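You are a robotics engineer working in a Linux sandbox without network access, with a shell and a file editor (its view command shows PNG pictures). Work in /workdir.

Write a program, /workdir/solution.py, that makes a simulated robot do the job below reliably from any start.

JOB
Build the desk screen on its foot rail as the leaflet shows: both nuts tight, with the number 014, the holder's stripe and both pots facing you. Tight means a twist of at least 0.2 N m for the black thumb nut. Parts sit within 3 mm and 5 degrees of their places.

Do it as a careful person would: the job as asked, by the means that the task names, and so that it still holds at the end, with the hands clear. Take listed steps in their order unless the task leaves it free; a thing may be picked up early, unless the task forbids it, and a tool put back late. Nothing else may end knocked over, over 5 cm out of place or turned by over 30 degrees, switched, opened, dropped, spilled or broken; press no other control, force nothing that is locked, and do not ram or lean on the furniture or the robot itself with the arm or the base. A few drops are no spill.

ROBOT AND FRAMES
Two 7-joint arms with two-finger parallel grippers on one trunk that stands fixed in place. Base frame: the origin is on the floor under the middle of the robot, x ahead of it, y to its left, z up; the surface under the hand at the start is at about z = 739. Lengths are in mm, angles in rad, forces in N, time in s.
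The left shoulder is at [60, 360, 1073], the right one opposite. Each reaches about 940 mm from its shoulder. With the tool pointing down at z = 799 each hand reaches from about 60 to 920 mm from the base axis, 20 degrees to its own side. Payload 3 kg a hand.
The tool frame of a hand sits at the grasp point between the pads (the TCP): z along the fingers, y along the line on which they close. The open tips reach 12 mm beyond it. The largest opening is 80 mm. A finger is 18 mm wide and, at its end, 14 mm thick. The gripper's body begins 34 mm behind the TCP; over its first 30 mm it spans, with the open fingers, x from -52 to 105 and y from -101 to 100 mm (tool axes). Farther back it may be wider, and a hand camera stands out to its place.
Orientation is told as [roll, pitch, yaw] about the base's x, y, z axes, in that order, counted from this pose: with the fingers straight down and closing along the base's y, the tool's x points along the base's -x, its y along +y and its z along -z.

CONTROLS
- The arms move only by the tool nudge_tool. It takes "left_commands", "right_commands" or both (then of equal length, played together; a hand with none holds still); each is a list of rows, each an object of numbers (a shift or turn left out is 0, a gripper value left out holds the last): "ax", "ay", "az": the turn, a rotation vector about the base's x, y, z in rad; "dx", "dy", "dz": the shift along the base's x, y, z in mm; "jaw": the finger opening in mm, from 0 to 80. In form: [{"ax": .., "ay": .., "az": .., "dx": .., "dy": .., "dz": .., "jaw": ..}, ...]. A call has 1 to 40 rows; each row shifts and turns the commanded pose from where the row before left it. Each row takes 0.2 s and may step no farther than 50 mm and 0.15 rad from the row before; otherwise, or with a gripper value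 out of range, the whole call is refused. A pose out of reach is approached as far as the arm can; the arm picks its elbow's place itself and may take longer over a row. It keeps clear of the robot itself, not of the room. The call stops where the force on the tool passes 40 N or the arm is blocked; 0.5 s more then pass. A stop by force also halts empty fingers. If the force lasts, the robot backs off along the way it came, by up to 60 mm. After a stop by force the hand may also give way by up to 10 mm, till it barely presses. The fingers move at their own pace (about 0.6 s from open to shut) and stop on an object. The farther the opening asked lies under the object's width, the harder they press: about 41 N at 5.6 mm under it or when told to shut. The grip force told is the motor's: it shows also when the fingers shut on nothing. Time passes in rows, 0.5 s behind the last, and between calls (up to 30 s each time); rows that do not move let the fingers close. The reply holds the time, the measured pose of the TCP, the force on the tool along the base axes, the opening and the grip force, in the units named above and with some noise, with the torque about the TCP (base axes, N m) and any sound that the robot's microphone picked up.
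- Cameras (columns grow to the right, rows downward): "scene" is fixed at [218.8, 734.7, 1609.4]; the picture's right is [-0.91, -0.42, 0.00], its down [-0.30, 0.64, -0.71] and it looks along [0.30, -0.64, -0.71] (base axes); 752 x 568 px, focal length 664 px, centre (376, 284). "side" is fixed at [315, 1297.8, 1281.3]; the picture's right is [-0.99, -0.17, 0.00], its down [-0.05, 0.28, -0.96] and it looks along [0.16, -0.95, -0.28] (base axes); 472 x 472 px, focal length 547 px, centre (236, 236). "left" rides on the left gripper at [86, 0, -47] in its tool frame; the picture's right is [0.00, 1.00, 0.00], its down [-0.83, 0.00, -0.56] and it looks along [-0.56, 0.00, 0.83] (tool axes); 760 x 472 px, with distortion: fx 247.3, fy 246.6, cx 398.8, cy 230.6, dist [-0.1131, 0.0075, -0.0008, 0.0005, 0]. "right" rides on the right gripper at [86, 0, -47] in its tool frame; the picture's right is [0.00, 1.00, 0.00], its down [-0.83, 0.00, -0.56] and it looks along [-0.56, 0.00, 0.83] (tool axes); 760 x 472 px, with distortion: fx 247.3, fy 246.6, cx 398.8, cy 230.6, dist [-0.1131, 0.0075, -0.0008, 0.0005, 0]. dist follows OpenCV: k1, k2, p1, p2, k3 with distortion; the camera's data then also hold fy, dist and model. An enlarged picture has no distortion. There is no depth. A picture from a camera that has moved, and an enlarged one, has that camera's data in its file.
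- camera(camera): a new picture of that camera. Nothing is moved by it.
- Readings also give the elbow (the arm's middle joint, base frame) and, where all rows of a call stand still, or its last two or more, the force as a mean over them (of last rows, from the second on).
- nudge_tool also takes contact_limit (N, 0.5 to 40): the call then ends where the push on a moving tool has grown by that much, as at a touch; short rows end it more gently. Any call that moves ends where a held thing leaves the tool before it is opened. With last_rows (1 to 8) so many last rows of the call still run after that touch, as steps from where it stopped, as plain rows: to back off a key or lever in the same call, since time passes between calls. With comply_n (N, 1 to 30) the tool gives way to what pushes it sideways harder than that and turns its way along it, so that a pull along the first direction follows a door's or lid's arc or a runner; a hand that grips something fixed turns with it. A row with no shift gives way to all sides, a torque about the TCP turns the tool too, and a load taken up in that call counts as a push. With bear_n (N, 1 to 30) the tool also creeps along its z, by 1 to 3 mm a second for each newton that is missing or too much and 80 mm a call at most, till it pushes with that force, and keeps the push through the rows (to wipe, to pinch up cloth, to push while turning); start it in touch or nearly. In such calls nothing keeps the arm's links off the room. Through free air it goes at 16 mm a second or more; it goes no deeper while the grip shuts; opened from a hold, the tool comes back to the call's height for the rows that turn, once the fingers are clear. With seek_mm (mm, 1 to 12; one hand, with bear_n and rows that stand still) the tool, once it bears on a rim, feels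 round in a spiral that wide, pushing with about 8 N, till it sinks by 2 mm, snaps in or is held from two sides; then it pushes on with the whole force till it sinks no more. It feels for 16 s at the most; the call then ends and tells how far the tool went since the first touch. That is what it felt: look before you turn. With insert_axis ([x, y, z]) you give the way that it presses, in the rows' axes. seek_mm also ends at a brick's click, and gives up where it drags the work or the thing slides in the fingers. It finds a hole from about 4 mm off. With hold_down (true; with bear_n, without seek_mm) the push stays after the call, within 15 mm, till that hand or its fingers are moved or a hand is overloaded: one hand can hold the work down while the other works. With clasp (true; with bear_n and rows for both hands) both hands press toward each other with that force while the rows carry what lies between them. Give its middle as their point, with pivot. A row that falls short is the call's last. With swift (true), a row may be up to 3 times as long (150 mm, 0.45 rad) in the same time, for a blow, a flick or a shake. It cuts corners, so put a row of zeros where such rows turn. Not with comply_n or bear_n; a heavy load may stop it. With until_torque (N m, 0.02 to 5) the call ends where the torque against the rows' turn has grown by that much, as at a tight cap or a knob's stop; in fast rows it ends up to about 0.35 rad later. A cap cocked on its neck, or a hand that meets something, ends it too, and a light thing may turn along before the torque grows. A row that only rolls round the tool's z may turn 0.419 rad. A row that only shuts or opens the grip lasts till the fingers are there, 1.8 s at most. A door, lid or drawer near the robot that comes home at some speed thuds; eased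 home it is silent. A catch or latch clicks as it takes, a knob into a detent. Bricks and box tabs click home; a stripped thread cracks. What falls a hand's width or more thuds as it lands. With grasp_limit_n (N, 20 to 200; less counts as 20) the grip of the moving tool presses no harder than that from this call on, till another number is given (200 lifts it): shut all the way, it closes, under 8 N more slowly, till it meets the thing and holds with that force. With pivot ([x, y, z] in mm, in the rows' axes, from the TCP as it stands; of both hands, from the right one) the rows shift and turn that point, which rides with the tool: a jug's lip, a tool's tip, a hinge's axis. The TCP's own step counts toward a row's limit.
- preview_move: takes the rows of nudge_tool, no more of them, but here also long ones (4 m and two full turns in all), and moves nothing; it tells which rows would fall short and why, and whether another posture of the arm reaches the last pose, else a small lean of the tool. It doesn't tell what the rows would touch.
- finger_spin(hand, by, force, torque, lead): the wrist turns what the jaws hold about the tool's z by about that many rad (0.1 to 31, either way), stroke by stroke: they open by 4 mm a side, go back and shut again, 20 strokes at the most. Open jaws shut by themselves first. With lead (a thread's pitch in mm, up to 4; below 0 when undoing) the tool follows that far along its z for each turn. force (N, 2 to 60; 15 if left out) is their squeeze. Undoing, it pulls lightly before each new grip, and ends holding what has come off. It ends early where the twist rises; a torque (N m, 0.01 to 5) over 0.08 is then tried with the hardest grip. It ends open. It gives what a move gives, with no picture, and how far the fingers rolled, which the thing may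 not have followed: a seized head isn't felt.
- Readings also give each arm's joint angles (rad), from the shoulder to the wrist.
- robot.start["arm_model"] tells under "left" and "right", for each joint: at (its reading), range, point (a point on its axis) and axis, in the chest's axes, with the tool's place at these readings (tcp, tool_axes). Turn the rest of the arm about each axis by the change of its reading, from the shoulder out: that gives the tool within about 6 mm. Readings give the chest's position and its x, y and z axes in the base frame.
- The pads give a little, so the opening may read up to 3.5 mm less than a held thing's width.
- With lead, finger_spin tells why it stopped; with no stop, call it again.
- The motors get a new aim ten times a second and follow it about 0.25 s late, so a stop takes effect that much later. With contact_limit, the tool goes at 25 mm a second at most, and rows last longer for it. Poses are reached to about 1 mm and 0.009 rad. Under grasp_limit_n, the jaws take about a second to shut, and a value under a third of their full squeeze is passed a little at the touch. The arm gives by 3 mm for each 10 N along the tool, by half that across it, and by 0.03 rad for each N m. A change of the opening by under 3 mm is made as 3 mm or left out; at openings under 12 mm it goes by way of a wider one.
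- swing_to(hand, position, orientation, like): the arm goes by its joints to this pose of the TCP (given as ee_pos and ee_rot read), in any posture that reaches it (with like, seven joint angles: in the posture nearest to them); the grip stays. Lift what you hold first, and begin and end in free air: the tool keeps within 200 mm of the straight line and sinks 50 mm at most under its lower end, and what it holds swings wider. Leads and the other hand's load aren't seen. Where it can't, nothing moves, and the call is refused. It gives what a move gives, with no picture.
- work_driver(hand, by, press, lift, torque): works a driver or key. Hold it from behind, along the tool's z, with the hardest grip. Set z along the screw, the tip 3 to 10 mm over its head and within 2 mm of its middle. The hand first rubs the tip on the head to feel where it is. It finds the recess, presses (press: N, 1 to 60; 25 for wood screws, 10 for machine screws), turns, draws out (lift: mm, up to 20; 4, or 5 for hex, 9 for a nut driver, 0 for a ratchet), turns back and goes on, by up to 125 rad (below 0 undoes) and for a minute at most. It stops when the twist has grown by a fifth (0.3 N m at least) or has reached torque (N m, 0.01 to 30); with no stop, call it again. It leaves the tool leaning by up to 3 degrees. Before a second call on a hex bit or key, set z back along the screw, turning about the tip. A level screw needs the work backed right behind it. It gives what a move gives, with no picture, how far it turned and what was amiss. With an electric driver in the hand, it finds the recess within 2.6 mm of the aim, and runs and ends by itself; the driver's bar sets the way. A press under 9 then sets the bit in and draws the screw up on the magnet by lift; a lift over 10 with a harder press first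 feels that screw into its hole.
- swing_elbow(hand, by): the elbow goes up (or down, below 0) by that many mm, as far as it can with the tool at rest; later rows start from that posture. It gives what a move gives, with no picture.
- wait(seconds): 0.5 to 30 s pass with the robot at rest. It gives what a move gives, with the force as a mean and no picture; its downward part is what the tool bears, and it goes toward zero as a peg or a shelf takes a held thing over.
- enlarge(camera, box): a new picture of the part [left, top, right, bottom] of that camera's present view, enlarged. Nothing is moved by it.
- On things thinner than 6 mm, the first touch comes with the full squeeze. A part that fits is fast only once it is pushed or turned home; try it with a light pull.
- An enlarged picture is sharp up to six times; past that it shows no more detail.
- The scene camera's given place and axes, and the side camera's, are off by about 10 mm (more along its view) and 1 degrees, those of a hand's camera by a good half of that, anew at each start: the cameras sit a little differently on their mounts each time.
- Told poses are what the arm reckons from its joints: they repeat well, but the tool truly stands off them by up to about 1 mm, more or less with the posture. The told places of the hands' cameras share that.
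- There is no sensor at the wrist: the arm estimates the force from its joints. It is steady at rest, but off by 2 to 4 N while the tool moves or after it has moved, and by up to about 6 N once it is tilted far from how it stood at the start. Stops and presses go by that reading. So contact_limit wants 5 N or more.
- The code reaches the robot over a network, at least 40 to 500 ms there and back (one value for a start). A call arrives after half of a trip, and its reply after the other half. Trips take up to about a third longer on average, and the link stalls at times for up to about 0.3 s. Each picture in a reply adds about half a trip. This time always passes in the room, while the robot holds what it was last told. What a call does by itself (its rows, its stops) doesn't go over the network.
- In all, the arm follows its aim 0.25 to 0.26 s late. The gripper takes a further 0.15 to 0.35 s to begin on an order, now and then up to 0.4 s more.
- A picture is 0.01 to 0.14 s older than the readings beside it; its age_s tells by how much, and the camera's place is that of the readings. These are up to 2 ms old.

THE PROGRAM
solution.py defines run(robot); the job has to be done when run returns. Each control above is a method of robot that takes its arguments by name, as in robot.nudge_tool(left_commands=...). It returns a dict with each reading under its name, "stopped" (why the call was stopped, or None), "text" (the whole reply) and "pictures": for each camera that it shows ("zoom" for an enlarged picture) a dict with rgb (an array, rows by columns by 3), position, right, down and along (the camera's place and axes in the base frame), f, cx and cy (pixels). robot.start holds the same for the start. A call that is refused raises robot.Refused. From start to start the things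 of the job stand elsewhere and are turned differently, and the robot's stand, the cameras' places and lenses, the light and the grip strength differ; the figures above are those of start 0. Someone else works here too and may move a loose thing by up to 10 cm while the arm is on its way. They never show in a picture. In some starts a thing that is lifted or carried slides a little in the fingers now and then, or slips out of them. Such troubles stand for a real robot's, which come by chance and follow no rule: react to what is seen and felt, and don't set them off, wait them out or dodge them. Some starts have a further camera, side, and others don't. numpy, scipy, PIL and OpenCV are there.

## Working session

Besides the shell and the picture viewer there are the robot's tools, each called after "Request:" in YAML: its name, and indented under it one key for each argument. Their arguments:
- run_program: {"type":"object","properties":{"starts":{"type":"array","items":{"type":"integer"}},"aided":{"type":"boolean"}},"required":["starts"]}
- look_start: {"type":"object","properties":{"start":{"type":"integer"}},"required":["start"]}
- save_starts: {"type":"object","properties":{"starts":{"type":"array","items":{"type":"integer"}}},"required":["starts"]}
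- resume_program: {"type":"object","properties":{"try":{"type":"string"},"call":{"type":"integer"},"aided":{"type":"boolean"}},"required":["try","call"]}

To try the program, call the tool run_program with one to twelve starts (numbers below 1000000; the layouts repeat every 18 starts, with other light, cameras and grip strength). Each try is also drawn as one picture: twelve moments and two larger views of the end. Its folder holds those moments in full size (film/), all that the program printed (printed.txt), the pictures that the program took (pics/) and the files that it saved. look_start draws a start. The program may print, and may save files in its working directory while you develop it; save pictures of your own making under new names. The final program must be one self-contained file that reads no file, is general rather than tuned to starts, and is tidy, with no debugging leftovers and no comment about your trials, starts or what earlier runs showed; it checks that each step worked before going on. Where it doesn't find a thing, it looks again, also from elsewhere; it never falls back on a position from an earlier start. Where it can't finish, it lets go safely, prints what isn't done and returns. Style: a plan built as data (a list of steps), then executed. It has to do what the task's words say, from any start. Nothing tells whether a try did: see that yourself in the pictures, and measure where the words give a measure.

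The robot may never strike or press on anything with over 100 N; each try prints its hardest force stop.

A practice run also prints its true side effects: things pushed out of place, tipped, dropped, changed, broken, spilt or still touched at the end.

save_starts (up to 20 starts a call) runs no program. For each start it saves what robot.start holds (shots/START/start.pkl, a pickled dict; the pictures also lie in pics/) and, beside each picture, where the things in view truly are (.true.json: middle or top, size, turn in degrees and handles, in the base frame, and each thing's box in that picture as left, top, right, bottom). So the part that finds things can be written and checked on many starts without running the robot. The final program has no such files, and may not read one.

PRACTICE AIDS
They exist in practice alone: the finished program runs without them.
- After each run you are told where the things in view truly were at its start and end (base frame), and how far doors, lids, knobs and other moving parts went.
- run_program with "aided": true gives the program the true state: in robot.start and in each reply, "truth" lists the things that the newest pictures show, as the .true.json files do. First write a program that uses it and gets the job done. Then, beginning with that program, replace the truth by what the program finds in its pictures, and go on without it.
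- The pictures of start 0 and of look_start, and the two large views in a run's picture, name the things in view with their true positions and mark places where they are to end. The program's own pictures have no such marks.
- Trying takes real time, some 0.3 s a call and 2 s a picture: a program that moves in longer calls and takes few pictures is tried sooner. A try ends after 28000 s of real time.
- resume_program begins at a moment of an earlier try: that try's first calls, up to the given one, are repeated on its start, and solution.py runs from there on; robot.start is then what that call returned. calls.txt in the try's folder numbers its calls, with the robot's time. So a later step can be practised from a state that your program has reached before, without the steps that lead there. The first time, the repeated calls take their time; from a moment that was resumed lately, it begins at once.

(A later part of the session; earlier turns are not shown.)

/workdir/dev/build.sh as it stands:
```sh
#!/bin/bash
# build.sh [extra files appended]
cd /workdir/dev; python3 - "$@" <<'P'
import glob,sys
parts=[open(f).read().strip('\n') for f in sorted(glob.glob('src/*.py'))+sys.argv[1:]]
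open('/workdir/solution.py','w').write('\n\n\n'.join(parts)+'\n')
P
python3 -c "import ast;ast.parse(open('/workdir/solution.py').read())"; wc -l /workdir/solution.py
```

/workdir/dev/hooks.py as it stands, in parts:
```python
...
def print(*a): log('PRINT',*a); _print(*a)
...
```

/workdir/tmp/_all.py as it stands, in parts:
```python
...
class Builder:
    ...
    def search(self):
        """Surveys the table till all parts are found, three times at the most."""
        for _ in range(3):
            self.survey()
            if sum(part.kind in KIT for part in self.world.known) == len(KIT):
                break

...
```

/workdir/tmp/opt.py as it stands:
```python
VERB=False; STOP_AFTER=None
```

```bash
cd /workdir/dev; ./build.sh hooks.py ../tmp/opt.py; cat hooks.py; cat rp.py; cat lg
```

```text
2700 /workdir/solution.py
# dev hooks: logging and overlays
import time, pickle, os, traceback
np.set_printoptions(precision=1,suppress=True,linewidth=220)
_log=open('log.txt','w'); _state=dict(n=0,t=0.0,calls=0,t0=time.time(),views=[],b=None)
_print=print
def log(*a): _print('[%4.0f c%d]'%(_state['t'],_state['calls']),*a,file=_log,flush=True)
def print(*a): log('PRINT',*a); _print(*a)
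def _delta(A,B):
    D=inverse(A)@B; return np.r_[D[:3,3],rotvec(D[:3,:3])*1000]
_NAMES={'post':'grooved post','panel':'cloth panel','nut':'black thumb nut','holder':'blue number holder','tile 0':'figure zero tile','tile 1':'figure one tile','tile 4':'figure four tile','cup':'green pen cup','caddy':'orange clip caddy'}
def _err(p,T=None):
    T=p.pose if T is None else T; tr=[t for v in _state['views'][-3:] for t in getattr(v,'truth',None) or [] if t['name']==_NAMES.get(p.kind,p.kind) and 'centre' in t]
    if T is None or not tr: return ''
    c=apply(T,p.shape.hull.middle[0]); t=min(tr[::-1],key=lambda t:np.linalg.norm(c-t['centre'])//60)
    tilt=np.degrees(np.arccos(np.clip(T[2,2],-1,1))); yaw=np.degrees(np.arctan2(T[1,0],T[0,0])); per=180 if p.kind in ('post','panel','top rail') else 360
    dy=0 if p.kind=='nut' or abs(T[2,0])>.9 else (yaw-t['yaw']+per/2)%per-per/2; e=np.r_[c-t['centre'],dy,tilt-t['tilt']]
    return ('err' if np.abs(e).max()<2.6 else 'ERR')+'(%.1f %.1f %.1f|%.0f %.0f)'%tuple(e)
def _overlay(views,items,tag):
    ims=[]
    for v in views:
        im=np.clip(v.rgb[...,::-1]*1.4,0,255).astype(np.uint8).copy()
        for k,(shape,T) in enumerate(items):
            if T is None: continue
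            q,_,seen=shape.outline(apply(inverse(T),v.eye),shape.edges); Q=apply(T,q[seen]); Q=Q[~v.screens.hide(v.eye,Q)]
            px,d=v.project(Q)
            for u,w in px[v.shows(px,d)]: cv2.circle(im,(int(u*16),int(w*16)),8,[(255,255,0),(255,0,255),(0,0,255)][k%3],-1,cv2.LINE_AA,4)
        ims.append(cv2.resize(im,(760,472)))
    if not ims: return ''
    ims+=[0*ims[0]]*(-len(ims)%min(3,len(ims)))
    name='o%03d_%s.jpg'%(_state['n'],tag.replace(' ','')); _state['n']+=1
    cv2.imwrite(name,np.vstack([np.hstack(ims[i:i+3]) for i in range(0,len(ims),3)])); 
    b=_state['b']
    pickle.dump(dict(views=[dict(rgb=cv2.imencode('.jpg',v.rgb,[1,95,cv2.IMWRITE_JPEG_SAMPLING_FACTOR,cv2.IMWRITE_JPEG_SAMPLING_FACTOR_444])[1],f=v.f,centre=v.centre,camera=getattr(v,'camera0',v.camera),tool=v.tool,hand=v.hand,truth=getattr(v,'truth',None),screens=(v.screens.middle,v.screens.axes,v.screens.half)) for v in views],world=_state.get('before'),after=_world(b)),open(name[:-4]+'.pkl','wb'))
    return name[:4]
def _world(b):
    w=b.world
    return dict(size=w.size,table=w.table,greys=w.greys,leaf=(w.leaflets.middle,w.leaflets.axes,w.leaflets.half),parts=[(p.kind,p.pose,p.merit,p.fixed) for p in w.parts],
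      hands=[(h.mount,h.pose,w.parts.index(h.load) if h.load else None,h.grip,h.grasp,h.jaw,h.joints,h.width) for h in b.hands])
def _wrap(cls,name):
    def deco(f):
        old=getattr(cls,name); setattr(cls,name,lambda *a,**k:f(old,*a,**k))
    return deco
class _Robot:
    def __init__(s,r): s.r=r; s.start=r.start; s.Refused=r.Refused
    def __getattr__(s,k):
        def call(**a):
            _state['calls']+=1
            try: out=getattr(s.r,k)(**a)
            except s.Refused as e: log('REFUSED',k,str(e)[:200]); raise
            if out.get('truth'): _state['truth']=out['truth']
            t=_state['t']; _state['t']=out.get('t',t)
            if k=='swing_to':
                e=np.abs(np.array(out[a['hand']+'_joint angles'])-a['like']).max()
                if e>0.12 or VERB: log('   swing',a['hand'],'dt %.1f err %.2f'%(_state['t']-t,e))
            extra=[l for l in out['text'].split('\n') if l and not l.startswith(('left_','right_','chest','t:','stopped','hardest','stops so','left joints','right joints','truth'))] if k not in('enlarge','camera','wait') else []
            if out.get('stopped') or extra:
                h='left' if 'left_commands' in a or a.get('hand')=='left' else 'right'
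                log('   stop',k,h,str(out.get('stopped'))[:90],'F',np.array(out[h+'_ft_force']),'M',np.array(out[h+'_torque'])*1000,'w',out[h+'_gripper_width'],' '.join(extra)[:200])
            return out
        return call
VERB=False
_search_pose=search_pose
def search_pose(shape,T,views,*a,**k):
    f=_search_pose(shape,T,views,*a,**k); _state['fit']=f; _state['fitviews']=views
    log('   search merit %.2f n %d'%(f.merit,f.samples),_delta(T@pose(shape.middle),f.pose@pose(shape.middle)),*[_err(p,f.pose) for p in _state['b'].world.parts if p.shape is shape][:1]); return f
@_wrap(Hand,'read')
def _(old,s,r):
    old(s,r); s.force,s.torque=np.array(r[s.name+'_ft_force']),np.array(r[s.name+'_torque'])
@_wrap(Hand,'snap')
def _(old,s,box):
    v=old(s,box); v.camera0=v.camera; v.truth=_state.pop('truth',None); _state['views'].append(v); return v
@_wrap(Builder,'survey')
def _(old,s):
    _state['b']=s; _state['before']=_world(s); old(s); w=s.world
    n=_overlay([v for v in _state['views'] if v.f<460][-14:],[(p.shape,p.pose) for p in w.known],'survey'); _state['views']=[]
    log('survey',n,'size %.3f table %.1f'%(w.size,w.table),[h.calibrated for h in s.hands],' '.join('%s%s%.0f%s'%(p.kind[:2]+p.kind[-1],'!' if p.pose is None else ':',100*p.merit,'' if p.pose is None else p.middle[:2].round().astype(int)) for p in w.parts if not p.fixed))
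@_wrap(Finder,'study')
def _(old,s,part,first,*a):
    f=old(s,part,first,*a); _state['studies'].append((f,part,first,s.survey)); return f
@_wrap(Builder,'inspect')
def _(old,s,*a):
    _state['before']=_world(s); _state['views']=[]; _state['studies']=[]; _state['shifts']=[]
    try: return old(s,*a)
    finally:
        for _,g in itertools.groupby(_state['studies'],key=lambda x:id(x[3])):
            g=list(g); f,part,first,sv=max(g,key=lambda x:x[0].evidence); T=f.pose
            log('  confirm' if len(a)>1 else '  study',part.kind,'merit %.2f'%f.merit,*(['ev',*['%.0f'%x[0].evidence for x in g]] if len(g)>1 else []),_delta(first@pose(part.shape.middle),T@pose(part.shape.middle)),'low %.1f'%(lowest(part.shape,T)-sv.table),_err(part,T),_overlay(sv.views,[(part.shape,T)],'study '+part.kind))
@_wrap(View,'shift')
def _(old,s,step):
    _state['shifts'].append(step); return old(s,step)
@_wrap(Builder,'sight')
def _(old,s,hand,step=None):
    _state['before']=_world(s); _state['shifts']=[]; part=hand.load; r=-1
    try: r=old(s,hand,step); return r
    finally: log('  sight off %.1f'%r,_err(part),'shifts',*_state['shifts'],_overlay(_state['fitviews'],[(part.shape,_state['fit'].pose)]+[(p.shape,p.pose) for p in s.world.known if step and p.fixed and p.kind==step.seat],'sight '+part.kind))
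@_wrap(Builder,'hangs_back')
def _(old,s,hand,step,before):
    _state['before']=_world(s); r=old(s,hand,step,before); log('  hangs_back %.1f'%r,_overlay([before]+_state['fitviews'],[(hand.load.shape,_state['fit'].pose)],'hang '+hand.load.kind)); return r
@_wrap(Builder,'nut_height')
def _(old,s,hand,nut,*a):
    _state['before']=_world(s); r=-99
    try: r=old(s,hand,nut,*a); return r
    finally: log('  nut height %.1f'%r,_overlay(_state['fitviews'],[(nut.shape,_state['fit'].pose)],'height nut'))
@_wrap(Builder,'twist')
def _(old,s,hand):
    old(s,hand); log('  twist',hand.torque*1000)
@_wrap(Builder,'take')
def _(old,s,hand,part,n):
    _state['before']=_world(s); _state['fit']=None
    try: old(s,hand,part,n)
    finally: log('  took w %.1f'%hand.width,'F',hand.force,_overlay(_state['fitviews'],[(part.shape,_state['fit'].pose)],'pre '+part.kind) if _state['fit'] else '')
@_wrap(Builder,'bring')
def _(old,s,hand,goal,**k):
    part=hand.load; r=old(s,hand,goal,**k); log('   bring',r,_delta(goal,part.pose),'F',hand.force,'M',(hand.torque*1000).round()); return r
@_wrap(Builder,'slide_in')
def _(old,s,hand,step,goal):
    part=hand.load; r=old(s,hand,step,goal); log('  slide_in',r,_delta(goal,part.pose)); return r
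@_wrap(Builder,'screw')
def _(old,s,hand,step,goal):
    part=hand.load
    try: return old(s,hand,step,goal)
    finally: log('  screwed: tcp over goal %.1f'%(hand.pose[2,3]-goal[2,3]),'M',hand.torque*1000)
@_wrap(Builder,'carry_out')
def _(old,s,c,step):
    g=s.planner.grips(c.part); a,b=c.part.pose@g.tools[c.grip],c.goal@g.tools[c.grip]
    tilt=lambda T:np.degrees(np.arccos(np.clip(-T[2,2],-1,1)))
    log('CARRY %s: %s from %s %s w%.1f tilt %.0f>%.0f at %s cost %.1f %s'%(step.name,c.part.kind,c.part.middle.round(),c.hand.name,g.widths[c.grip],tilt(a),tilt(b),g.tools[c.grip][:3,3].round(),c.cost,'SEAT' if c.seats else 'HANDOVER at %s to %s'%(apply(c.goal,c.part.shape.middle).round(),g.tools[c.next_grip][:3,3].round()) if c.next_grip is not None else 'to %s up %s'%(c.goal[:2,3].round(),c.goal[2,:3].round())))
    return old(s,c,step)
@_wrap(Builder,'next_move')
def _(old,s,step,tidy):
    pickle.dump((_world(s),s.world.bare if s.world.bare is None else np.packbits(s.world.bare)),open('state%d.pkl'%_state['calls'],'wb')); log('MOVE',step.name,'real %.0f cpu %.0f'%(time.time()-_state['t0'],time.process_time())); return old(s,step,tidy)
@_wrap(Builder,'drag')
def _(old,s,part):
    a=part.middle; log('DRAG',part.kind,a.round()); old(s,part); log('  dragged by',part.pose is not None and (part.middle-a).round())
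@_wrap(Planner,'way')
def _(old,s,hand,goal,*a):
    r=old(s,hand,goal,*a); k=(hand.name,goal.tobytes())
    if r is None: log('  NOWAY',hand.name,hand.aim[:3,3].round(),goal[:3,3].round())
    elif _state.get('way',(0,))[0]==k and _state['calls']-_state['way'][2]<3: log('  REPLAN',hand.name,hand.joints*10,_state['way'][1]*10)
    if r: _state['way']=k,r[0][1],_state['calls']
    return r
@_wrap(Planner,'cornered')
def _(old,s,hand):
    r=old(s,hand)
    if r: log('  CORNERED',hand.name,hand.aim[:3,3].round(),hand.joints*10,hand.entry[:3,3].round())
    return r
DROP={}; _rng=np.random.default_rng()
@_wrap(Builder,'pick')
def _(old,s,c):
    old(s,c); h=c.hand
    if _rng.random()<DROP.pop(c.part.kind,0):
        for _ in range(50):
            T=shifted(twisted(h.aim,h.aim[:3,3],_rng.normal(size=3)*(.15,.15,.4)),np.r_[_rng.normal(size=2)*45,_rng.uniform(20,130)])
            path=np.array([between(shifted(h.aim,20*Z),T,k) for k in (.3,.6,1)]); q,room=h.chain.solve(path,np.tile(h.joints,(3,1)),10)
            if room.min()>.1 and s.planner._clearance(h,path,q,s.planner._around(h),OPEN).min()>12:
                log('TESTDROP',c.part.kind,T[:3,3].round()); h.move(shifted(h.aim,20*Z),T); h.set_jaw(80); h.set_jaw(0); s.check_hold(h); break
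_run=run
STOP_AFTER=None; RESUME=None
def run(robot):
    robot=_Robot(robot)
    if STOP_AFTER: 
        old=Builder.perform; Builder.perform=lambda s,step: PLAN.index(step)<STOP_AFTER and old(s,step)
    if RESUME:
        name,call=RESUME; now=robot.start; robot.start=pickle.load(open(f'/workdir/runs/{name}/first.pkl','rb')); _state['calls']=call
        d,bare=pickle.load(open(f'/workdir/runs/{name}/state{call}.pkl','rb')); survey=Builder.survey
        def restore(s):
            Builder.survey=survey; _state['b']=s; w=s.world; s.surveys=1
            w.size,w.table,w.greys,w.leaflets=d['size'],d['table'],d['greys'],Boxes(*d['leaf']); w.bare=np.unpackbits(bare)[:CELLS.prod()].reshape(CELLS)>0
            w.parts=[Part(k,shape_of(k,w.size),T,m,f) for k,T,m,f in d['parts']]; w.foot=w.parts[0]
            for h,(mount,_,load,grip,grasp,jaw,_,_) in zip(s.hands,d['hands']):
                h.read(now); h.aim,h.mount,h.calibrated,h.grip,h.grasp,h.jaw=h.pose,mount,True,grip,grasp,jaw; h.load=None if load is None else w.parts[load]
        Builder.survey=restore
    pickle.dump({k:({c:{**p,'rgb':np.zeros(p['rgb'].shape[:2]+(0,),np.uint8)} for c,p in v.items()} if k=='pictures' else v) for k,v in robot.start.items()},open('first.pkl','wb'))
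    try: _run(robot)
    except Exception: log(traceback.format_exc()); _print('CRASH',traceback.format_exc()[-400:])
    log('END real %.0f cpu %.0f'%(time.time()-_state['t0'],time.process_time()))
    if _state['b']: pickle.dump(_world(_state['b']),open('final.pkl','wb'))
"""replay helpers for saved runs"""
from lib import *
class _R:
    class Refused(Exception): pass
def builder(run,d,bare=None):
    r=_R(); r.start=pickle.load(open(f'/workdir/runs/{run}/first.pkl','rb')); b=Builder(r); w=b.world
    w.size,w.table,w.greys,w.leaflets=d['size'],d['table'],d['greys'],Boxes(*d['leaf'])
    if bare is not None: w.bare=np.unpackbits(bare)[:CELLS.prod()].reshape(CELLS)>0
    sh={}
    w.parts=[Part(k,sh.setdefault(k,None) or sh.__setitem__(k,shape_of(k,w.size)) or sh[k],T,m,f) for k,T,m,f in d['parts']]; w.foot=w.parts[0] if w.parts else None
    for h,(mount,T,load,grip,grasp,jaw,q,width) in zip(b.hands,d['hands']):
        h.pose=h.aim=T; h.mount,h.calibrated,h.grip,h.grasp,h.jaw,h.joints,h.width=mount,True,grip,grasp,jaw,q,width; h.load=None if load is None else w.parts[load]
    return b
def state(run,call):
    return builder(run,*pickle.load(open(f'/workdir/runs/{run}/state{call}.pkl','rb')))
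def shot(run,n):
    f=glob.glob(f'/workdir/runs/{run}/o{n:03d}*.pkl')[0] if isinstance(n,int) else n; d=pickle.load(open(f,'rb'))
    views=[View(dict(rgb=cv2.imdecode(v['rgb'],1),f=v['f'],cx=v['centre'][0]+.5,cy=v['centre'][1]+.5),v['camera'],v['tool'],Boxes(*v['screens']),v['hand']) for v in d['views']]
    return views,d
def crop(v,items,at,r=22,n=400,gain=None):
    c,d=v.project(np.array([at])); k=n/2/(r*v.f/d[0]); M=np.array([[k,0,n/2-k*c[0,0]],[0,k,n/2-k*c[0,1]]])
    im=cv2.warpAffine(v.rgb[...,::-1],M,(n,n),flags=cv2.INTER_CUBIC).astype(float); im=np.clip(255*(im/np.percentile(im,97))**0.6,0,255).astype(np.uint8).copy()
    for j,(sh,T) in enumerate(items):
        p,_,seen=sh.outline(apply(inverse(T),v.eye),sh.edges); px,_=v.project(apply(T,p[seen]))
        for u,w in px@M[:,:2].T+M[:,2]:
            if abs(u)<2000 and abs(w)<2000: cv2.circle(im,(int(u*16),int(w*16)),14,[(255,255,0),(0,255,0)][j%2],-1,cv2.LINE_AA,4)
    return im[::-1,::-1].copy()
#!/bin/bash
# lg RUN from-pattern nlines [exclude] [width]
awk -v p="$2" '$0~p{f=1} f' /workdir/runs/$1*/log.txt | grep -v "${4:-bring\|swing\|search\|MOVE}" | sed 's/  */ /g; s/\[ /[/g; s/stop nudge_tool //; s/stopped in row//; s/(\(left\|right\) hand): the force on the tool changed by as much as was asked; the/touch/' | cut -c1-${5:-170} | head -$3
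```

Request:
run_program:
  starts: [113,103]

```text
start 113: the program ran to its end; ended at 2661 s after 1355 calls; force stops 0; side effects: none; picture: runs/037_start113/film.png
truly, at the start (base frame, mm): grooved post middle [744.0, 19.0, 874.0], turned -26.0 degrees; grooved post middle [480.0, -280.0, 874.0], turned -91.0 degrees; cloth panel middle [526.0, 590.0, 801.0], turned 8.0 degrees; cloth panel middle [537.0, 516.0, 801.0], turned 8.0 degrees; pocket rail middle [467.0, 179.0, 758.0], turned -88.0 degrees; green pen cup middle [547.0, -31.0, 782.0], turned 13.0 degrees; orange clip caddy middle [674.0, -318.0, 762.0], turned -124.0 degrees; top rail middle [407.0, 161.0, 749.0], turned -87.0 degrees; blue number holder middle [608.0, 113.0, 761.0], turned -20.0 degrees; figure zero tile middle [326.0, 260.0, 774.0], turned -84.0 degrees; figure one tile middle [332.0, 197.0, 774.0], turned -84.0 degrees; figure four tile middle [319.0, 329.0, 774.0], turned -84.0 degrees; black thumb nut middle [502.0, -166.0, 750.0], turned 180.0 degrees; black thumb nut middle [377.0, -301.0, 750.0], turned -152.0 degrees; panel stand middle [532.0, 553.0, 759.0], turned -82.0 degrees; post board middle [688.0, -66.0, 758.0], turned -100.0 degrees
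truly, at the end (base frame, mm): grooved post middle [602.0, -72.0, 891.0], turned 91.0 degrees; grooved post middle [575.0, 364.0, 891.0], turned -89.0 degrees; cloth panel middle [588.0, 146.0, 809.0], turned -86.0 degrees; cloth panel middle [588.0, 146.0, 942.0], turned -86.0 degrees; pocket rail middle [582.0, 145.0, 876.0], turned -86.0 degrees; green pen cup middle [559.0, 37.0, 846.0], turned -86.0 degrees; orange clip caddy middle [544.0, 250.0, 866.0], turned -86.0 degrees; top rail middle [588.0, 146.0, 1001.0], turned -86.0 degrees; blue number holder middle [589.0, 146.0, 1011.0], turned -86.0 degrees; figure zero tile middle [586.0, 189.0, 1040.0], turned -86.0 degrees; figure one tile middle [589.0, 147.0, 1040.0], turned -86.0 degrees; figure four tile middle [592.0, 104.0, 1040.0], turned -87.0 degrees; black thumb nut middle [575.0, 364.0, 1017.0], turned 135.0 degrees; black thumb nut middle [602.0, -72.0, 1017.0], turned 67.0 degrees
left post: the post has slipped out of the fingers
left post: the left arm stopped: stopped in row 6 (left hand): the held thing left the tool; the commanded pose is now the measured one
holder: the holder has slipped out of the fingers
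cup: the right arm stopped: stopped (right hand): the held thing left the tool; the commanded pose is now the measured one
cup: the cup has slipped out of the fingers
The desk screen is built.

start 103: the program ran to its end; ended at 2525 s after 1523 calls; force stops 0; side effects: none; picture: runs/037_start103/film.png
truly, at the start (base frame, mm): grooved post middle [343.0, -213.0, 870.0], turned 173.0 degrees; grooved post middle [666.0, -37.0, 870.0], turned 0.0 degrees; cloth panel middle [461.0, 529.0, 799.0], turned 10.0 degrees; cloth panel middle [473.0, 458.0, 799.0], turned 10.0 degrees; pocket rail middle [425.0, 77.0, 758.0], turned -81.0 degrees; green pen cup middle [491.0, -193.0, 781.0], turned -15.0 degrees; orange clip caddy middle [550.0, -388.0, 762.0], turned -95.0 degrees; top rail middle [679.0, 142.0, 749.0], turned -81.0 degrees; blue number holder middle [335.0, -64.0, 759.0], turned -91.0 degrees; figure zero tile middle [289.0, 266.0, 773.0], turned -92.0 degrees; figure one tile middle [288.0, 204.0, 773.0], turned -92.0 degrees; figure four tile middle [291.0, 333.0, 773.0], turned -92.0 degrees; black thumb nut middle [623.0, 95.0, 750.0], turned 90.0 degrees; black thumb nut middle [512.0, -283.0, 750.0], turned 30.0 degrees; panel stand middle [467.0, 494.0, 759.0], turned -80.0 degrees; tile stand middle [289.0, 266.0, 750.0], turned -92.0 degrees
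truly, at the end (base frame, mm): grooved post middle [579.0, -82.0, 886.0], turned -86.0 degrees; grooved post middle [533.0, 337.0, 886.0], turned -87.0 degrees; cloth panel middle [556.0, 127.0, 807.0], turned -84.0 degrees; cloth panel middle [556.0, 128.0, 936.0], turned -84.0 degrees; pocket rail middle [550.0, 127.0, 872.0], turned -84.0 degrees; green pen cup middle [491.0, -193.0, 781.0], turned -15.0 degrees; orange clip caddy middle [508.0, 226.0, 862.0], turned -84.0 degrees; top rail middle [556.0, 127.0, 993.0], turned -83.0 degrees; blue number holder middle [555.0, 128.0, 1003.0], turned -83.0 degrees; figure zero tile middle [550.0, 168.0, 1031.0], turned -83.0 degrees; figure one tile middle [555.0, 128.0, 1031.0], turned -83.0 degrees; figure four tile middle [560.0, 87.0, 1031.0], turned -83.0 degrees; black thumb nut middle [533.0, 337.0, 1008.0], turned 51.0 degrees; black thumb nut middle [579.0, -82.0, 1008.0], turned 49.0 degrees
caddy: the caddy isn't where it was
caddy: the caddy isn't where it was
caddy: the caddy isn't where it was
caddy: the caddy isn't where it was
caddy: the caddy isn't where it was
caddy: the caddy isn't where it was
caddy: the caddy isn't where it was
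caddy: the caddy isn't where it was
caddy: the caddy isn't where it was
Not done: caddy, cup
```

```bash
cd /workdir; dev/lg 037_start103 "MOVE caddy" 40; echo; dev/lg 037_start113 "MOVE" 400 | grep "study panel\|survey" | head -20
```

```text
[1620 c853] study caddy merit 0.44 [-0.8 0.1 -0.1 0. 0. -2.9] low 0.0 o067
[1620 c853] CARRY caddy: caddy from [546. -388. 761.] right w57.4 tilt 23>23 at [0. -10. 31.] cost 6.5 SEAT
[1638 c862] took w 57.7 F [0.9 -2.3 0. ] o068
[1660 c878] sight off 2.2 shifts [0.1 0.8 -0.6] [0.5 -0.4 0.3] [1.1 0. -1.1] o069
[1671 c887] hangs_back 0.1 o070
[1674 c889] slide_in True [-0.1 -0.1 -0.6 6.6 3.3 -1.3]
[1698 c904] confirm caddy merit 0.26 [0. -0. -1.9 62.1 -6.4 3.2] low 98.0 o071
[1698 c904] PRINT caddy: the caddy isn't where it was
[1730 c929] survey o072 size 1.025 table 742.0 [True, True] cup:51[490 -197] cay!0 pod:40[640 -226] tid:31[275 266] hot:36[322 23]
[1758 c951] survey o073 size 1.025 table 742.0 [True, True] cup:49[490 -197] cay!0 pod:40[640 -226] tid:29[275 266] hot:36[321 23]
[1786 c973] survey o074 size 1.025 table 742.0 [True, True] cup:49[490 -197] cay!0 pod:44[640 -226] tid:32[275 266] hot:37[321 23]
[1804 c981] confirm caddy merit 0.25 [-0.1 0.1 -2.3 1637.1 -17.2 6.1] low 94.5 o075
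[1804 c981] PRINT caddy: the caddy isn't where it was
[1831 c1006] survey o076 size 1.025 table 742.0 [True, True] cup:50[490 -197] cay!0 pod:41[640 -226] tid:29[275 266] hot:36[321 23]
[1860 c1028] survey o077 size 1.025 table 742.0 [True, True] cup:50[490 -197] cay!0 pod:42[640 -226] tid:35[275 266] hot:34[321 22]
[1889 c1050] survey o078 size 1.025 table 742.0 [True, True] cup:50[490 -197] cay!0 pod:44[640 -226] tid:32[275 266] hot:34[321 22]
[1907 c1058] confirm caddy merit 0.24 [0. 0.3 -2.4 1643. -21.4 5.9] low 94.3 o079
[1907 c1058] PRINT caddy: the caddy isn't where it was
[1936 c1083] survey o080 size 1.025 table 742.0 [True, True] cup:51[490 -197] cay!0 pod:42[640 -226] tid:29[275 266] hot:35[321 22]
[1965 c1105] survey o081 size 1.025 table 742.0 [True, True] cup:51[490 -197] cay!0 pod:43[640 -226] tid:30[275 266] hot:35[321 22]
[1994 c1127] survey o082 size 1.025 table 742.0 [True, True] cup:50[490 -197] cay!0 pod:38[640 -226] tid!23 hot:38[321 22]
[2011 c1135] confirm caddy merit 0.24 [-0. -0.8 -1.6 1581.4 -15.5 12.5] low 96.2 o083
[2011 c1135] PRINT caddy: the caddy isn't where it was
[2041 c1160] survey o084 size 1.025 table 742.0 [True, True] cup:52[490 -197] cay!0 pod:43[640 -226] tid:30[275 266] hot:33[321 22]
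[2070 c1182] survey o085 size 1.025 table 742.0 [True, True] cup:50[490 -197] cay!0 pod:42[640 -226] tid!27 hot:37[321 22]
[2096 c1204] survey o086 size 1.025 table 742.0 [True, True] cup:49[490 -197] cay!0 pod:43[640 -226] tid:30[275 266] hot:35[321 23]
[2112 c1212] confirm caddy merit 0.23 [-0.1 0.2 -2.3 -16.7 2138.7 2284.3] low 94.4 o087
[2112 c1212] PRINT caddy: the caddy isn't where it was
[2141 c1237] survey o088 size 1.025 table 742.0 [True, True] cup:50[490 -197] cay!0 pod:42[640 -226] tid:30[275 266] hot:35[321 22]
[2168 c1259] survey o089 size 1.025 table 742.0 [True, True] cup:49[490 -197] cay!0 pod:40[640 -226] tid:31[275 266] hot:36[321 23]
[2197 c1281] survey o090 size 1.025 table 742.0 [True, True] cup:51[490 -197] cay!0 pod:43[640 -226] tid:31[276 266] hot:30[321 22]
[2214 c1289] confirm caddy merit 0.25 [-0. 0.1 -2.4 1639.5 -18.1 5.7] low 94.4 o091
[2214 c1289] PRINT caddy: the caddy isn't where it was
[2244 c1314] survey o092 size 1.025 table 742.0 [True, True] cup:51[490 -197] cay!0 pod:43[640 -226] tid:34[275 266] hot:35[321 22]
[2272 c1336] survey o093 size 1.025 table 742.0 [True, True] cup:50[490 -197] cay!0 pod:38[640 -226] tid!21 hot:36[321 23]
[2299 c1358] survey o094 size 1.025 table 742.0 [True, True] cup:51[490 -197] cay!0 pod:41[640 -226] tid!26 hot:36[321 22]
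[2315 c1366] confirm caddy merit 0.23 [-0. 0.2 -2.3 -15.2 2142.2 2280.5] low 94.5 o095
[2315 c1366] PRINT caddy: the caddy isn't where it was
[2343 c1391] survey o096 size 1.025 table 742.0 [True, True] cup:49[490 -197] cay!0 pod:42[640 -226] tid:33[275 266] hot:35[321 23]
[2371 c1413] survey o097 size 1.025 table 742.0 [True, True] cup:50[490 -197] cay!0 pod:44[640 -226] tid:32[275 266] hot:33[321 22]

[235 c119] survey o005 size 1.060 table 742.0 [True, True] tol:51[408 161] pol:51[473 179] nut:57[377 -301] nut:51[502 -166] cup:43[549 -35] cay:47[671 -316] pal:51[526 5
[288 c141] survey o006 size 1.060 table 742.0 [True, True] tol:48[408 161] pol:55[473 179] nut:57[377 -301] nut:54[502 -166] cup:45[549 -35] cay:47[671 -316] pal:54[526 5
[342 c163] survey o007 size 1.060 table 742.0 [True, True] tol:54[407 161] pol:48[473 179] nut:59[378 -301] nut:56[502 -166] cup:43[548 -35] cay:49[671 -316] pal:54[526 5
[804 c411] study panel merit 0.67 [0.2 0. 0. 0. 0. -0.5] low 8.5 o024
[992 c523] study panel merit 0.65 [0. -0.2 0. -0. -0. -0. ] low 8.5 o032
[1760 c796] survey o056 size 1.060 table 742.0 [True, True] cup:40[389 -161] cay:45[671 -316] hor:61[784 -293] ti4:40[318 329] ti0:32[325 261] ti1:29[332 197] pod:39[687 
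[2388 c1192] survey o086 size 1.060 table 742.0 [True, True] cup:36[324 -184] pod:39[687 -66] tid:33[325 260] hot:30[354 21]
```

```bash
cd /workdir; ls runs/037_start103/o067* runs/037_start103/o071*; python3 - <<'P'
import cv2,numpy as np,glob
a=cv2.imread(glob.glob('runs/037_start103/o067*.jpg')[0]); b=cv2.imread(glob.glob('runs/037_start103/o071*.jpg')[0])
cv2.imwrite('tmp/v.jpg',cv2.resize(np.vstack([a,b]),None,fx=.75,fy=.75))
P
grep -n "enlarge" runs/036_start113/calls.txt | wc -l; ls runs/036_start113/pics | wc -l; sed -n 1,3p runs/036_start113/calls.txt | cut -c1-200
```

```text
runs/037_start103/o067_studycaddy.jpg
runs/037_start103/o067_studycaddy.pkl
runs/037_start103/o071_studycaddy.jpg
runs/037_start103/o071_studycaddy.pkl
328
664
1 1.2 s nudge_tool
2 3.9 s nudge_tool
3 4.0 s enlarge
```

View /workdir/tmp/v.jpg

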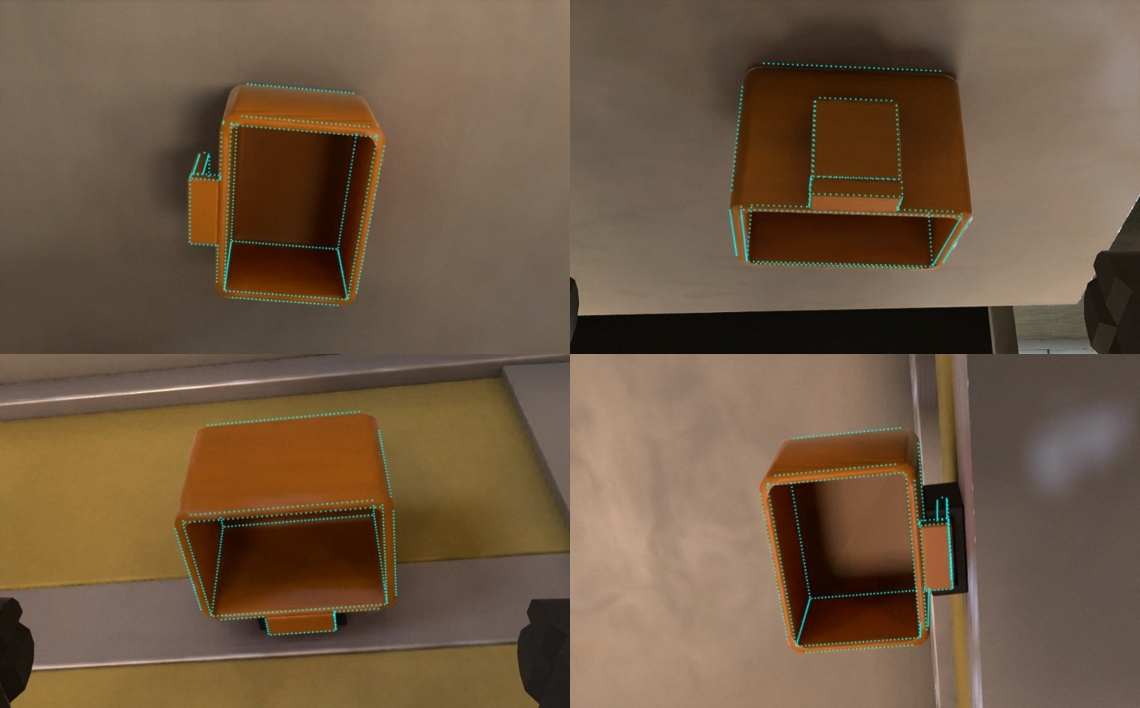

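```bash
cd /workdir/dev; cat src/30_fit*; sed -n '/^def pot/,/^def /p' src/25_parts.py | head -40; cat lib.py | head -20
```

```text
# ---------------------------------------------------------------- pictures and edge fitting

class View:
    """An undistorted picture with the pose of its camera (columns: right, down, along) in the base frame."""

    def __init__(self, picture, camera, tool=None, screens=None, hand=0):
        self.rgb = np.ascontiguousarray(picture["rgb"])
        self.smooth = cv2.GaussianBlur(self.rgb.astype(np.float32), (0, 0), 0.8)
        self.f, self.centre = picture["f"], np.array([picture["cx"], picture["cy"]]) - 0.5
        self.size = np.array(self.rgb.shape[1::-1])
        self.camera, self.tool, self.hand = camera, tool, hand
        self.screens = Boxes() if screens is None else screens
        self.anchor = None  # if this is a point, the picture counts only near there

    @property
    def eye(self):
        return self.camera[:3, 3]

    def shift(self, step):
        self.camera, self.screens = shifted(self.camera, step), self.screens.at(pose(step))

    def project(self, points):
        """Pixels and depths of points in the base frame."""
        local = (points - self.eye) @ self.camera[:3, :3]
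        depth = local[..., 2]
        return self.f * local[..., :2] / np.maximum(depth, 1)[..., None] + self.centre, depth

    def rays(self, pixels):
        local = (pixels - self.centre) / self.f
        return unit(np.concatenate([local, np.ones_like(local[..., :1])], -1) @ self.camera[:3, :3].T)

    def shows(self, pixels, depth, margin=2):
        u, v, (width, height) = pixels[..., 0], pixels[..., 1], self.size - 1 - margin
        return (depth > 20) & (u > margin) & (u < width) & (v > margin) & (v < height)


class EdgeSearch:
    """The steps in a picture that lie across a shape's edges, out to some reach (mm) on both sides."""

    SPAN = 12

    def __init__(self, shape, T, view, reach, others):
        eye = apply(inverse(T), view.eye)
        points = apply(T, shape.edges[:, :3])
        pixels, depth = view.project(points)
        near = view.anchor is None or np.linalg.norm(points - view.anchor, axis=1) < 120
        inside = np.nonzero(view.shows(pixels, depth) & near)[0]
        stride = max(1, round(3 * np.median(depth[inside]) / view.f), len(inside) // 900) if len(inside) else 1
        edges = shape.edges[inside[::stride]]
        points, blur, seen = shape.outline(eye, edges)
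        points = apply(T, points)
        seen[seen] = ~Boxes.join([others, view.screens]).hide(view.eye, points[seen])
        self.points, self.blur, self.family = points[seen], blur[seen], edges[seen, 13].astype(int)
        along = edges[seen, 3:6] @ T[:3, :3].T
        self.across = unit(np.cross(along, self.points - view.eye))
        pixels, _ = view.project(self.points)
        tangent = unit(view.project(self.points + 0.1 * along)[0] - pixels)
        normal = tangent[:, ::-1] * (1, -1)
        gain = ((view.project(self.points + 0.1 * self.across)[0] - pixels) * normal).sum(1) / 0.1
        self.pixel = 1 / np.abs(gain)
        self.offset = self.strength = np.zeros((0, 1))
        if len(pixels):
            self._find_steps(view, pixels, tangent, normal * np.sign(gain)[:, None], reach)

    def _find_steps(self, view, pixels, tangent, normal, reach):
        pitch = np.maximum(0.7, max(0.25, reach / (self.SPAN - 2)) / self.pixel)[:, None]
        places = np.arange(-self.SPAN, self.SPAN + 1) * pitch
        grid = pixels[:, None] + places[..., None] * normal[:, None]
        profile = sum(cv2.remap(view.smooth, (grid + k * tangent[:, None]).astype(np.float32), None,
                                cv2.INTER_LINEAR, borderMode=cv2.BORDER_REPLICATE) for k in (-2.4, -0.8, 0.8, 2.4)) / 4
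        light = (profile[:, 2:] + profile[:, :-2]).mean(-1) / 2
        step = np.linalg.norm(profile[:, 2:] - profile[:, :-2], axis=-1) / (light + 25)
        before, here, after = step[:, :-2], step[:, 1:-1], step[:, 2:]
        peak = (here >= before) & (here > after)
        fine = np.where(peak, 0.5 * (after - before) / (2 * here - before - after + 1e-9), 0)
        self.offset = (places[:, 2:-2] + fine * pitch) * self.pixel[:, None]
        strength = here ** 2 / (here ** 2 + 0.045 ** 2) * (0.6 + 0.4 * np.minimum(here / 0.3, 1))
        self.strength = np.where(peak, strength, 0)


def merged(searches):
    """One search with the samples of all."""
    for key in ("points", "family", "across", "blur", "pixel", "offset", "strength"):
        setattr(searches[0], key, np.concatenate([getattr(search, key) for search in searches]))
    return searches[0]


def edge_targets(search, moved, spread):
    """For samples moved by that much: how far they should go on, how surely, and how well they match."""
    variance = spread ** 2 + search.blur ** 2 + (0.6 * search.pixel) ** 2
    miss = search.offset - moved[:, None]
    like = search.strength * np.exp(-0.5 * miss ** 2 / variance[:, None])
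    match = like.sum(1)
    return (like * miss).sum(1) / (match + 1e-9), match / (match + 0.12) / variance, np.minimum(match, 1)


@dataclass
class Fit:
    pose: np.ndarray
    support: float = 0.0      # the share of the edges in sight that the pictures show, each family counting alike
    samples: int = 0
    evidence: float = 0.0     # how much of the pictures it explains beyond chance

    @property
    def merit(self):
        return self.support * self.samples / (self.samples + 25)

    def scaled(self, factor):
        return Fit(self.pose, self.support * factor, self.samples, self.evidence * factor)


def fit_pose(shape, T, views, reach, leeway=None, others=None, start=None):
    """Lays a shape's edges on those in the pictures, from the pose start (or T) on.

    leeway: how far it may shift (mm) and turn (rad) from T along and about its own axes.
    """
    leeway = np.array([30, 30, 30, 0.3, 0.3, 0.3] if leeway is None else leeway, float)
    stiffness = np.diag(1 / leeway ** 2)
    now, others = (T if start is None else start), (Boxes() if others is None else others)
    for last in (False, False, False, True):
        searches = [EdgeSearch(shape, now, view, reach, others) for view in views]
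        searches = [s for s in searches if len(s.points)]
        if not searches:
            return Fit(now)
        found = merged(searches)
        across = found.across @ now[:3, :3]
        slope = np.c_[across, np.cross(apply(inverse(now), found.points) - shape.middle, across)]
        gone = inverse(T) @ now
        gone = np.r_[apply(gone, shape.middle) - shape.middle, rotvec(gone[:3, :3])]
        change = np.zeros(6)
        for spread in np.geomspace(reach / 2, max(0.15, reach / 6), 10):
            miss, weight, match = edge_targets(found, slope @ change, spread)
            normal = (slope.T * weight) @ slope / 8 + stiffness
            change += np.linalg.solve(normal, slope.T @ (weight * miss) / 8 - stiffness @ (gone + change))
        now = now @ pose(shape.middle + change[:3], turn(change[3:])) @ pose(-shape.middle)
        if not last:
            reach = max(0.9, reach / 2.2, min(reach, np.abs(slope @ change).max()))
    match = edge_targets(found, slope @ change, 0.3)[2]
    kin = np.bincount(found.family)[found.family]
    return Fit(now, np.average(match, weights=1 / (kin + 40)), len(match), max(0, (match - 0.2) @ (kin + 10) ** -0.5))


def search_pose(shape, T, views, leeway, others, pivot=None, possible=lambda T: True):
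    """As fit_pose, but it also tries from farther off in those directions that have much leeway."""
    def fit(start, reach=3.0):
        return fit_pose(shape, T, views, reach, leeway, others, start)

    pivot = shape.middle if pivot is None else pivot
    strides = np.r_[[4.5] * 3, [4.5 / max(30, np.linalg.norm(shape.hull.corners() - pivot, axis=-1).max())] * 3]
    hops = [k * strides * way for way, free in zip(np.eye(6), leeway / strides)
            for k in range(-24, 25) if 0 < abs(k) < 2 * free]
    best = fit(T)
    for _ in range(4):
        starts = [best.pose @ pose(pivot + hop[:3], turn(hop[3:])) @ pose(-pivot) for hop in hops]
        rivals = [fit(start) for start in starts + [fit(start, 8).pose for start in (T, best.pose)] if possible(start)]
        rival = max([best] + [found for found in rivals if possible(found.pose)], key=lambda found: found.evidence)
        if rival.evidence <= 1.08 * best.evidence:
            break
        best = rival
    return best


def adjust(views, parts, size):
    """Fits parts that lie flat on the table, the table's height, the kit's size and the tilt of each hand's camera
    to the views all at once. Moves the parts and the views; gives the size."""
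    leeway = np.r_[10, 0.02, [0.003] * 6, [5, 5, 0.05] * len(parts)]
    gone = np.zeros(len(leeway))
    for reach in (5, 4, 3, 2):
        searches, slopes = [], []
        for k, part in enumerate(parts):
            others = Boxes.join(other.opaque for other in parts if other is not part)
            for view in views:
                search = EdgeSearch(part.shape, part.pose, view, reach, others)
                if len(search.points):
                    across, lever = search.across, search.points - (*part.middle[:2], lowest(part.shape, part.pose))
                    slope = np.zeros((len(across), len(leeway)))
                    slope[:, :2] = np.c_[across[:, 2], (across * lever).sum(1)]
                    tilt = np.cross(across, search.points - view.tool[:3, 3]) @ view.tool[:3, :3]
                    slope[:, 2 + 3 * view.hand:][:, :3] = tilt
                    slope[:, 8 + 3 * k:][:, :3] = np.c_[across[:, :2], np.cross(lever, across)[:, 2]]
                    searches.append(search)
                    slopes.append(slope)
        found, slope, change = merged(searches), np.concatenate(slopes), np.zeros(len(leeway))
        for spread in np.geomspace(reach / 2, reach / 6, 8):
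            miss, weight, _ = edge_targets(found, slope @ change, spread)
            change += np.linalg.solve((slope.T * weight) @ slope / 8 + np.diag(leeway ** -2),
                                      slope.T @ (weight * miss) / 8 - (gone + change) / leeway ** 2)
        gone, size = gone + change, size * (1 + change[1])
        for part, (x, y, yaw) in zip(parts, change[8:].reshape(-1, 3)):
            T, level = pose(part.middle + (x, y, 0), turn(yaw * Z) @ part.pose[:3, :3]), lowest(part.shape, part.pose)
            part.shape = shape_of(part.kind, size)
            T = T @ pose(-part.shape.middle)
            part.pose = shifted(T, (level + change[0] - lowest(part.shape, T)) * Z)
        for view in views:
            view.camera = view.tool @ pose(R=turn(change[2 + 3 * view.hand:][:3])) @ inverse(view.tool) @ view.camera
    return size
import glob, json, os, sys, time, pickle
_src=''.join(open(f).read()+'\n\n' for f in sorted(glob.glob('/workdir/dev/src/*.py')))
open('/workdir/tmp/_all.py','w').write(_src)
exec(compile(_src,'/workdir/tmp/_all.py','exec'))
from mont import mont
np.set_printoptions(precision=2,suppress=True,linewidth=170)
def loadpic(f):
    d=json.load(open(f[:-4]+'.json')); d={k:(np.array(v) if isinstance(v,list) else v) for k,v in d.items()}
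    d['rgb']=cv2.imread(f)[...,::-1].copy(); return d
def told(d):
    A=np.column_stack([d['right'],d['down'],d['along']]); u,_,vt=np.linalg.svd(A); return pose(d['position'],u@vt)
def draw(view, items, gain=1.5, others=None, zoom=1):
    im=np.clip(view.rgb[...,::-1]*float(gain),0,255).astype(np.uint8).copy()
    if zoom!=1: im=cv2.resize(im,None,fx=zoom,fy=zoom,interpolation=cv2.INTER_CUBIC)
    for k,(shape,T) in enumerate(items):
        p,_,seen=shape.outline(apply(inverse(T),view.eye),shape.edges)
        P=apply(T,p[seen])
        if others is not None: P=P[~others.hide(view.eye,P)]
        px,d=view.project(P); ok=view.shows(px,d)
        col=[(0,0,255),(255,0,255),(255,255,0),(0,255,0),(255,80,0)][k%5]
```

```bash
cd /workdir; grep -h "confirm \|  study " runs/03[0-7]_*/log.txt | python3 -c "
import sys,re,collections,numpy as np
d=collections.defaultdict(list)
for l in sys.stdin:
    m=re.search(r'(confirm|study) (.+?) merit ([\d.]+)',l)
    if m: d[m[2],m[1]].append(float(m[3]))
for k in sorted(d): v=np.sort(d[k]); print(k,len(v),v[:12],np.median(v))
"
```

```text
('caddy', 'confirm') 118 [0.23 0.23 0.23 0.24 0.24 0.25 0.25 0.25 0.26 0.37 0.43 0.52] 0.67
('caddy', 'study') 102 [0.16 0.28 0.31 0.44 0.45 0.48 0.51 0.51 0.51 0.52 0.52 0.53] 0.62
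('cup', 'confirm') 117 [0.   0.   0.   0.   0.   0.   0.   0.   0.   0.53 0.54 0.55] 0.64
('cup', 'study') 114 [0.11 0.46 0.46 0.47 0.5  0.52 0.52 0.53 0.53 0.54 0.54 0.54] 0.62
('holder', 'confirm') 113 [0.57 0.58 0.61 0.65 0.67 0.71 0.72 0.72 0.72 0.73 0.73 0.74] 0.79
('holder', 'study') 99 [0.37 0.39 0.5  0.5  0.5  0.53 0.53 0.53 0.53 0.54 0.54 0.54] 0.65
('nut', 'study') 197 [0.26 0.39 0.39 0.4  0.41 0.41 0.42 0.45 0.46 0.47 0.47 0.47] 0.63
('panel', 'study') 130 [0.41 0.48 0.53 0.54 0.54 0.55 0.58 0.58 0.59 0.59 0.59 0.6 ] 0.7
('pocket rail', 'study') 155 [0.19 0.24 0.24 0.25 0.25 0.28 0.36 0.39 0.4  0.4  0.41 0.41] 0.56
('post', 'study') 158 [0.02 0.04 0.26 0.28 0.29 0.29 0.37 0.37 0.47 0.47 0.48 0.48] 0.625
('tile 0', 'confirm') 111 [0.46 0.48 0.51 0.52 0.55 0.55 0.55 0.56 0.58 0.58 0.58 0.58] 0.78
('tile 0', 'study') 62 [0.53 0.55 0.59 0.6  0.62 0.62 0.63 0.64 0.64 0.64 0.64 0.66] 0.78
('tile 1', 'confirm') 112 [0.67 0.73 0.75 0.76 0.76 0.76 0.76 0.77 0.78 0.79 0.79 0.79] 0.82
('tile 1', 'study') 66 [0.4  0.56 0.57 0.64 0.65 0.69 0.7  0.72 0.73 0.73 0.73 0.74] 0.79
('tile 4', 'confirm') 110 [0.75 0.75 0.75 0.75 0.76 0.76 0.76 0.76 0.76 0.76 0.77 0.77] 0.85
('tile 4', 'study') 73 [0.57 0.61 0.63 0.63 0.65 0.65 0.65 0.65 0.66 0.67 0.67 0.7 ] 0.8
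('top rail', 'study') 79 [0.24 0.44 0.44 0.46 0.46 0.47 0.48 0.48 0.48 0.48 0.49 0.49] 0.58
```

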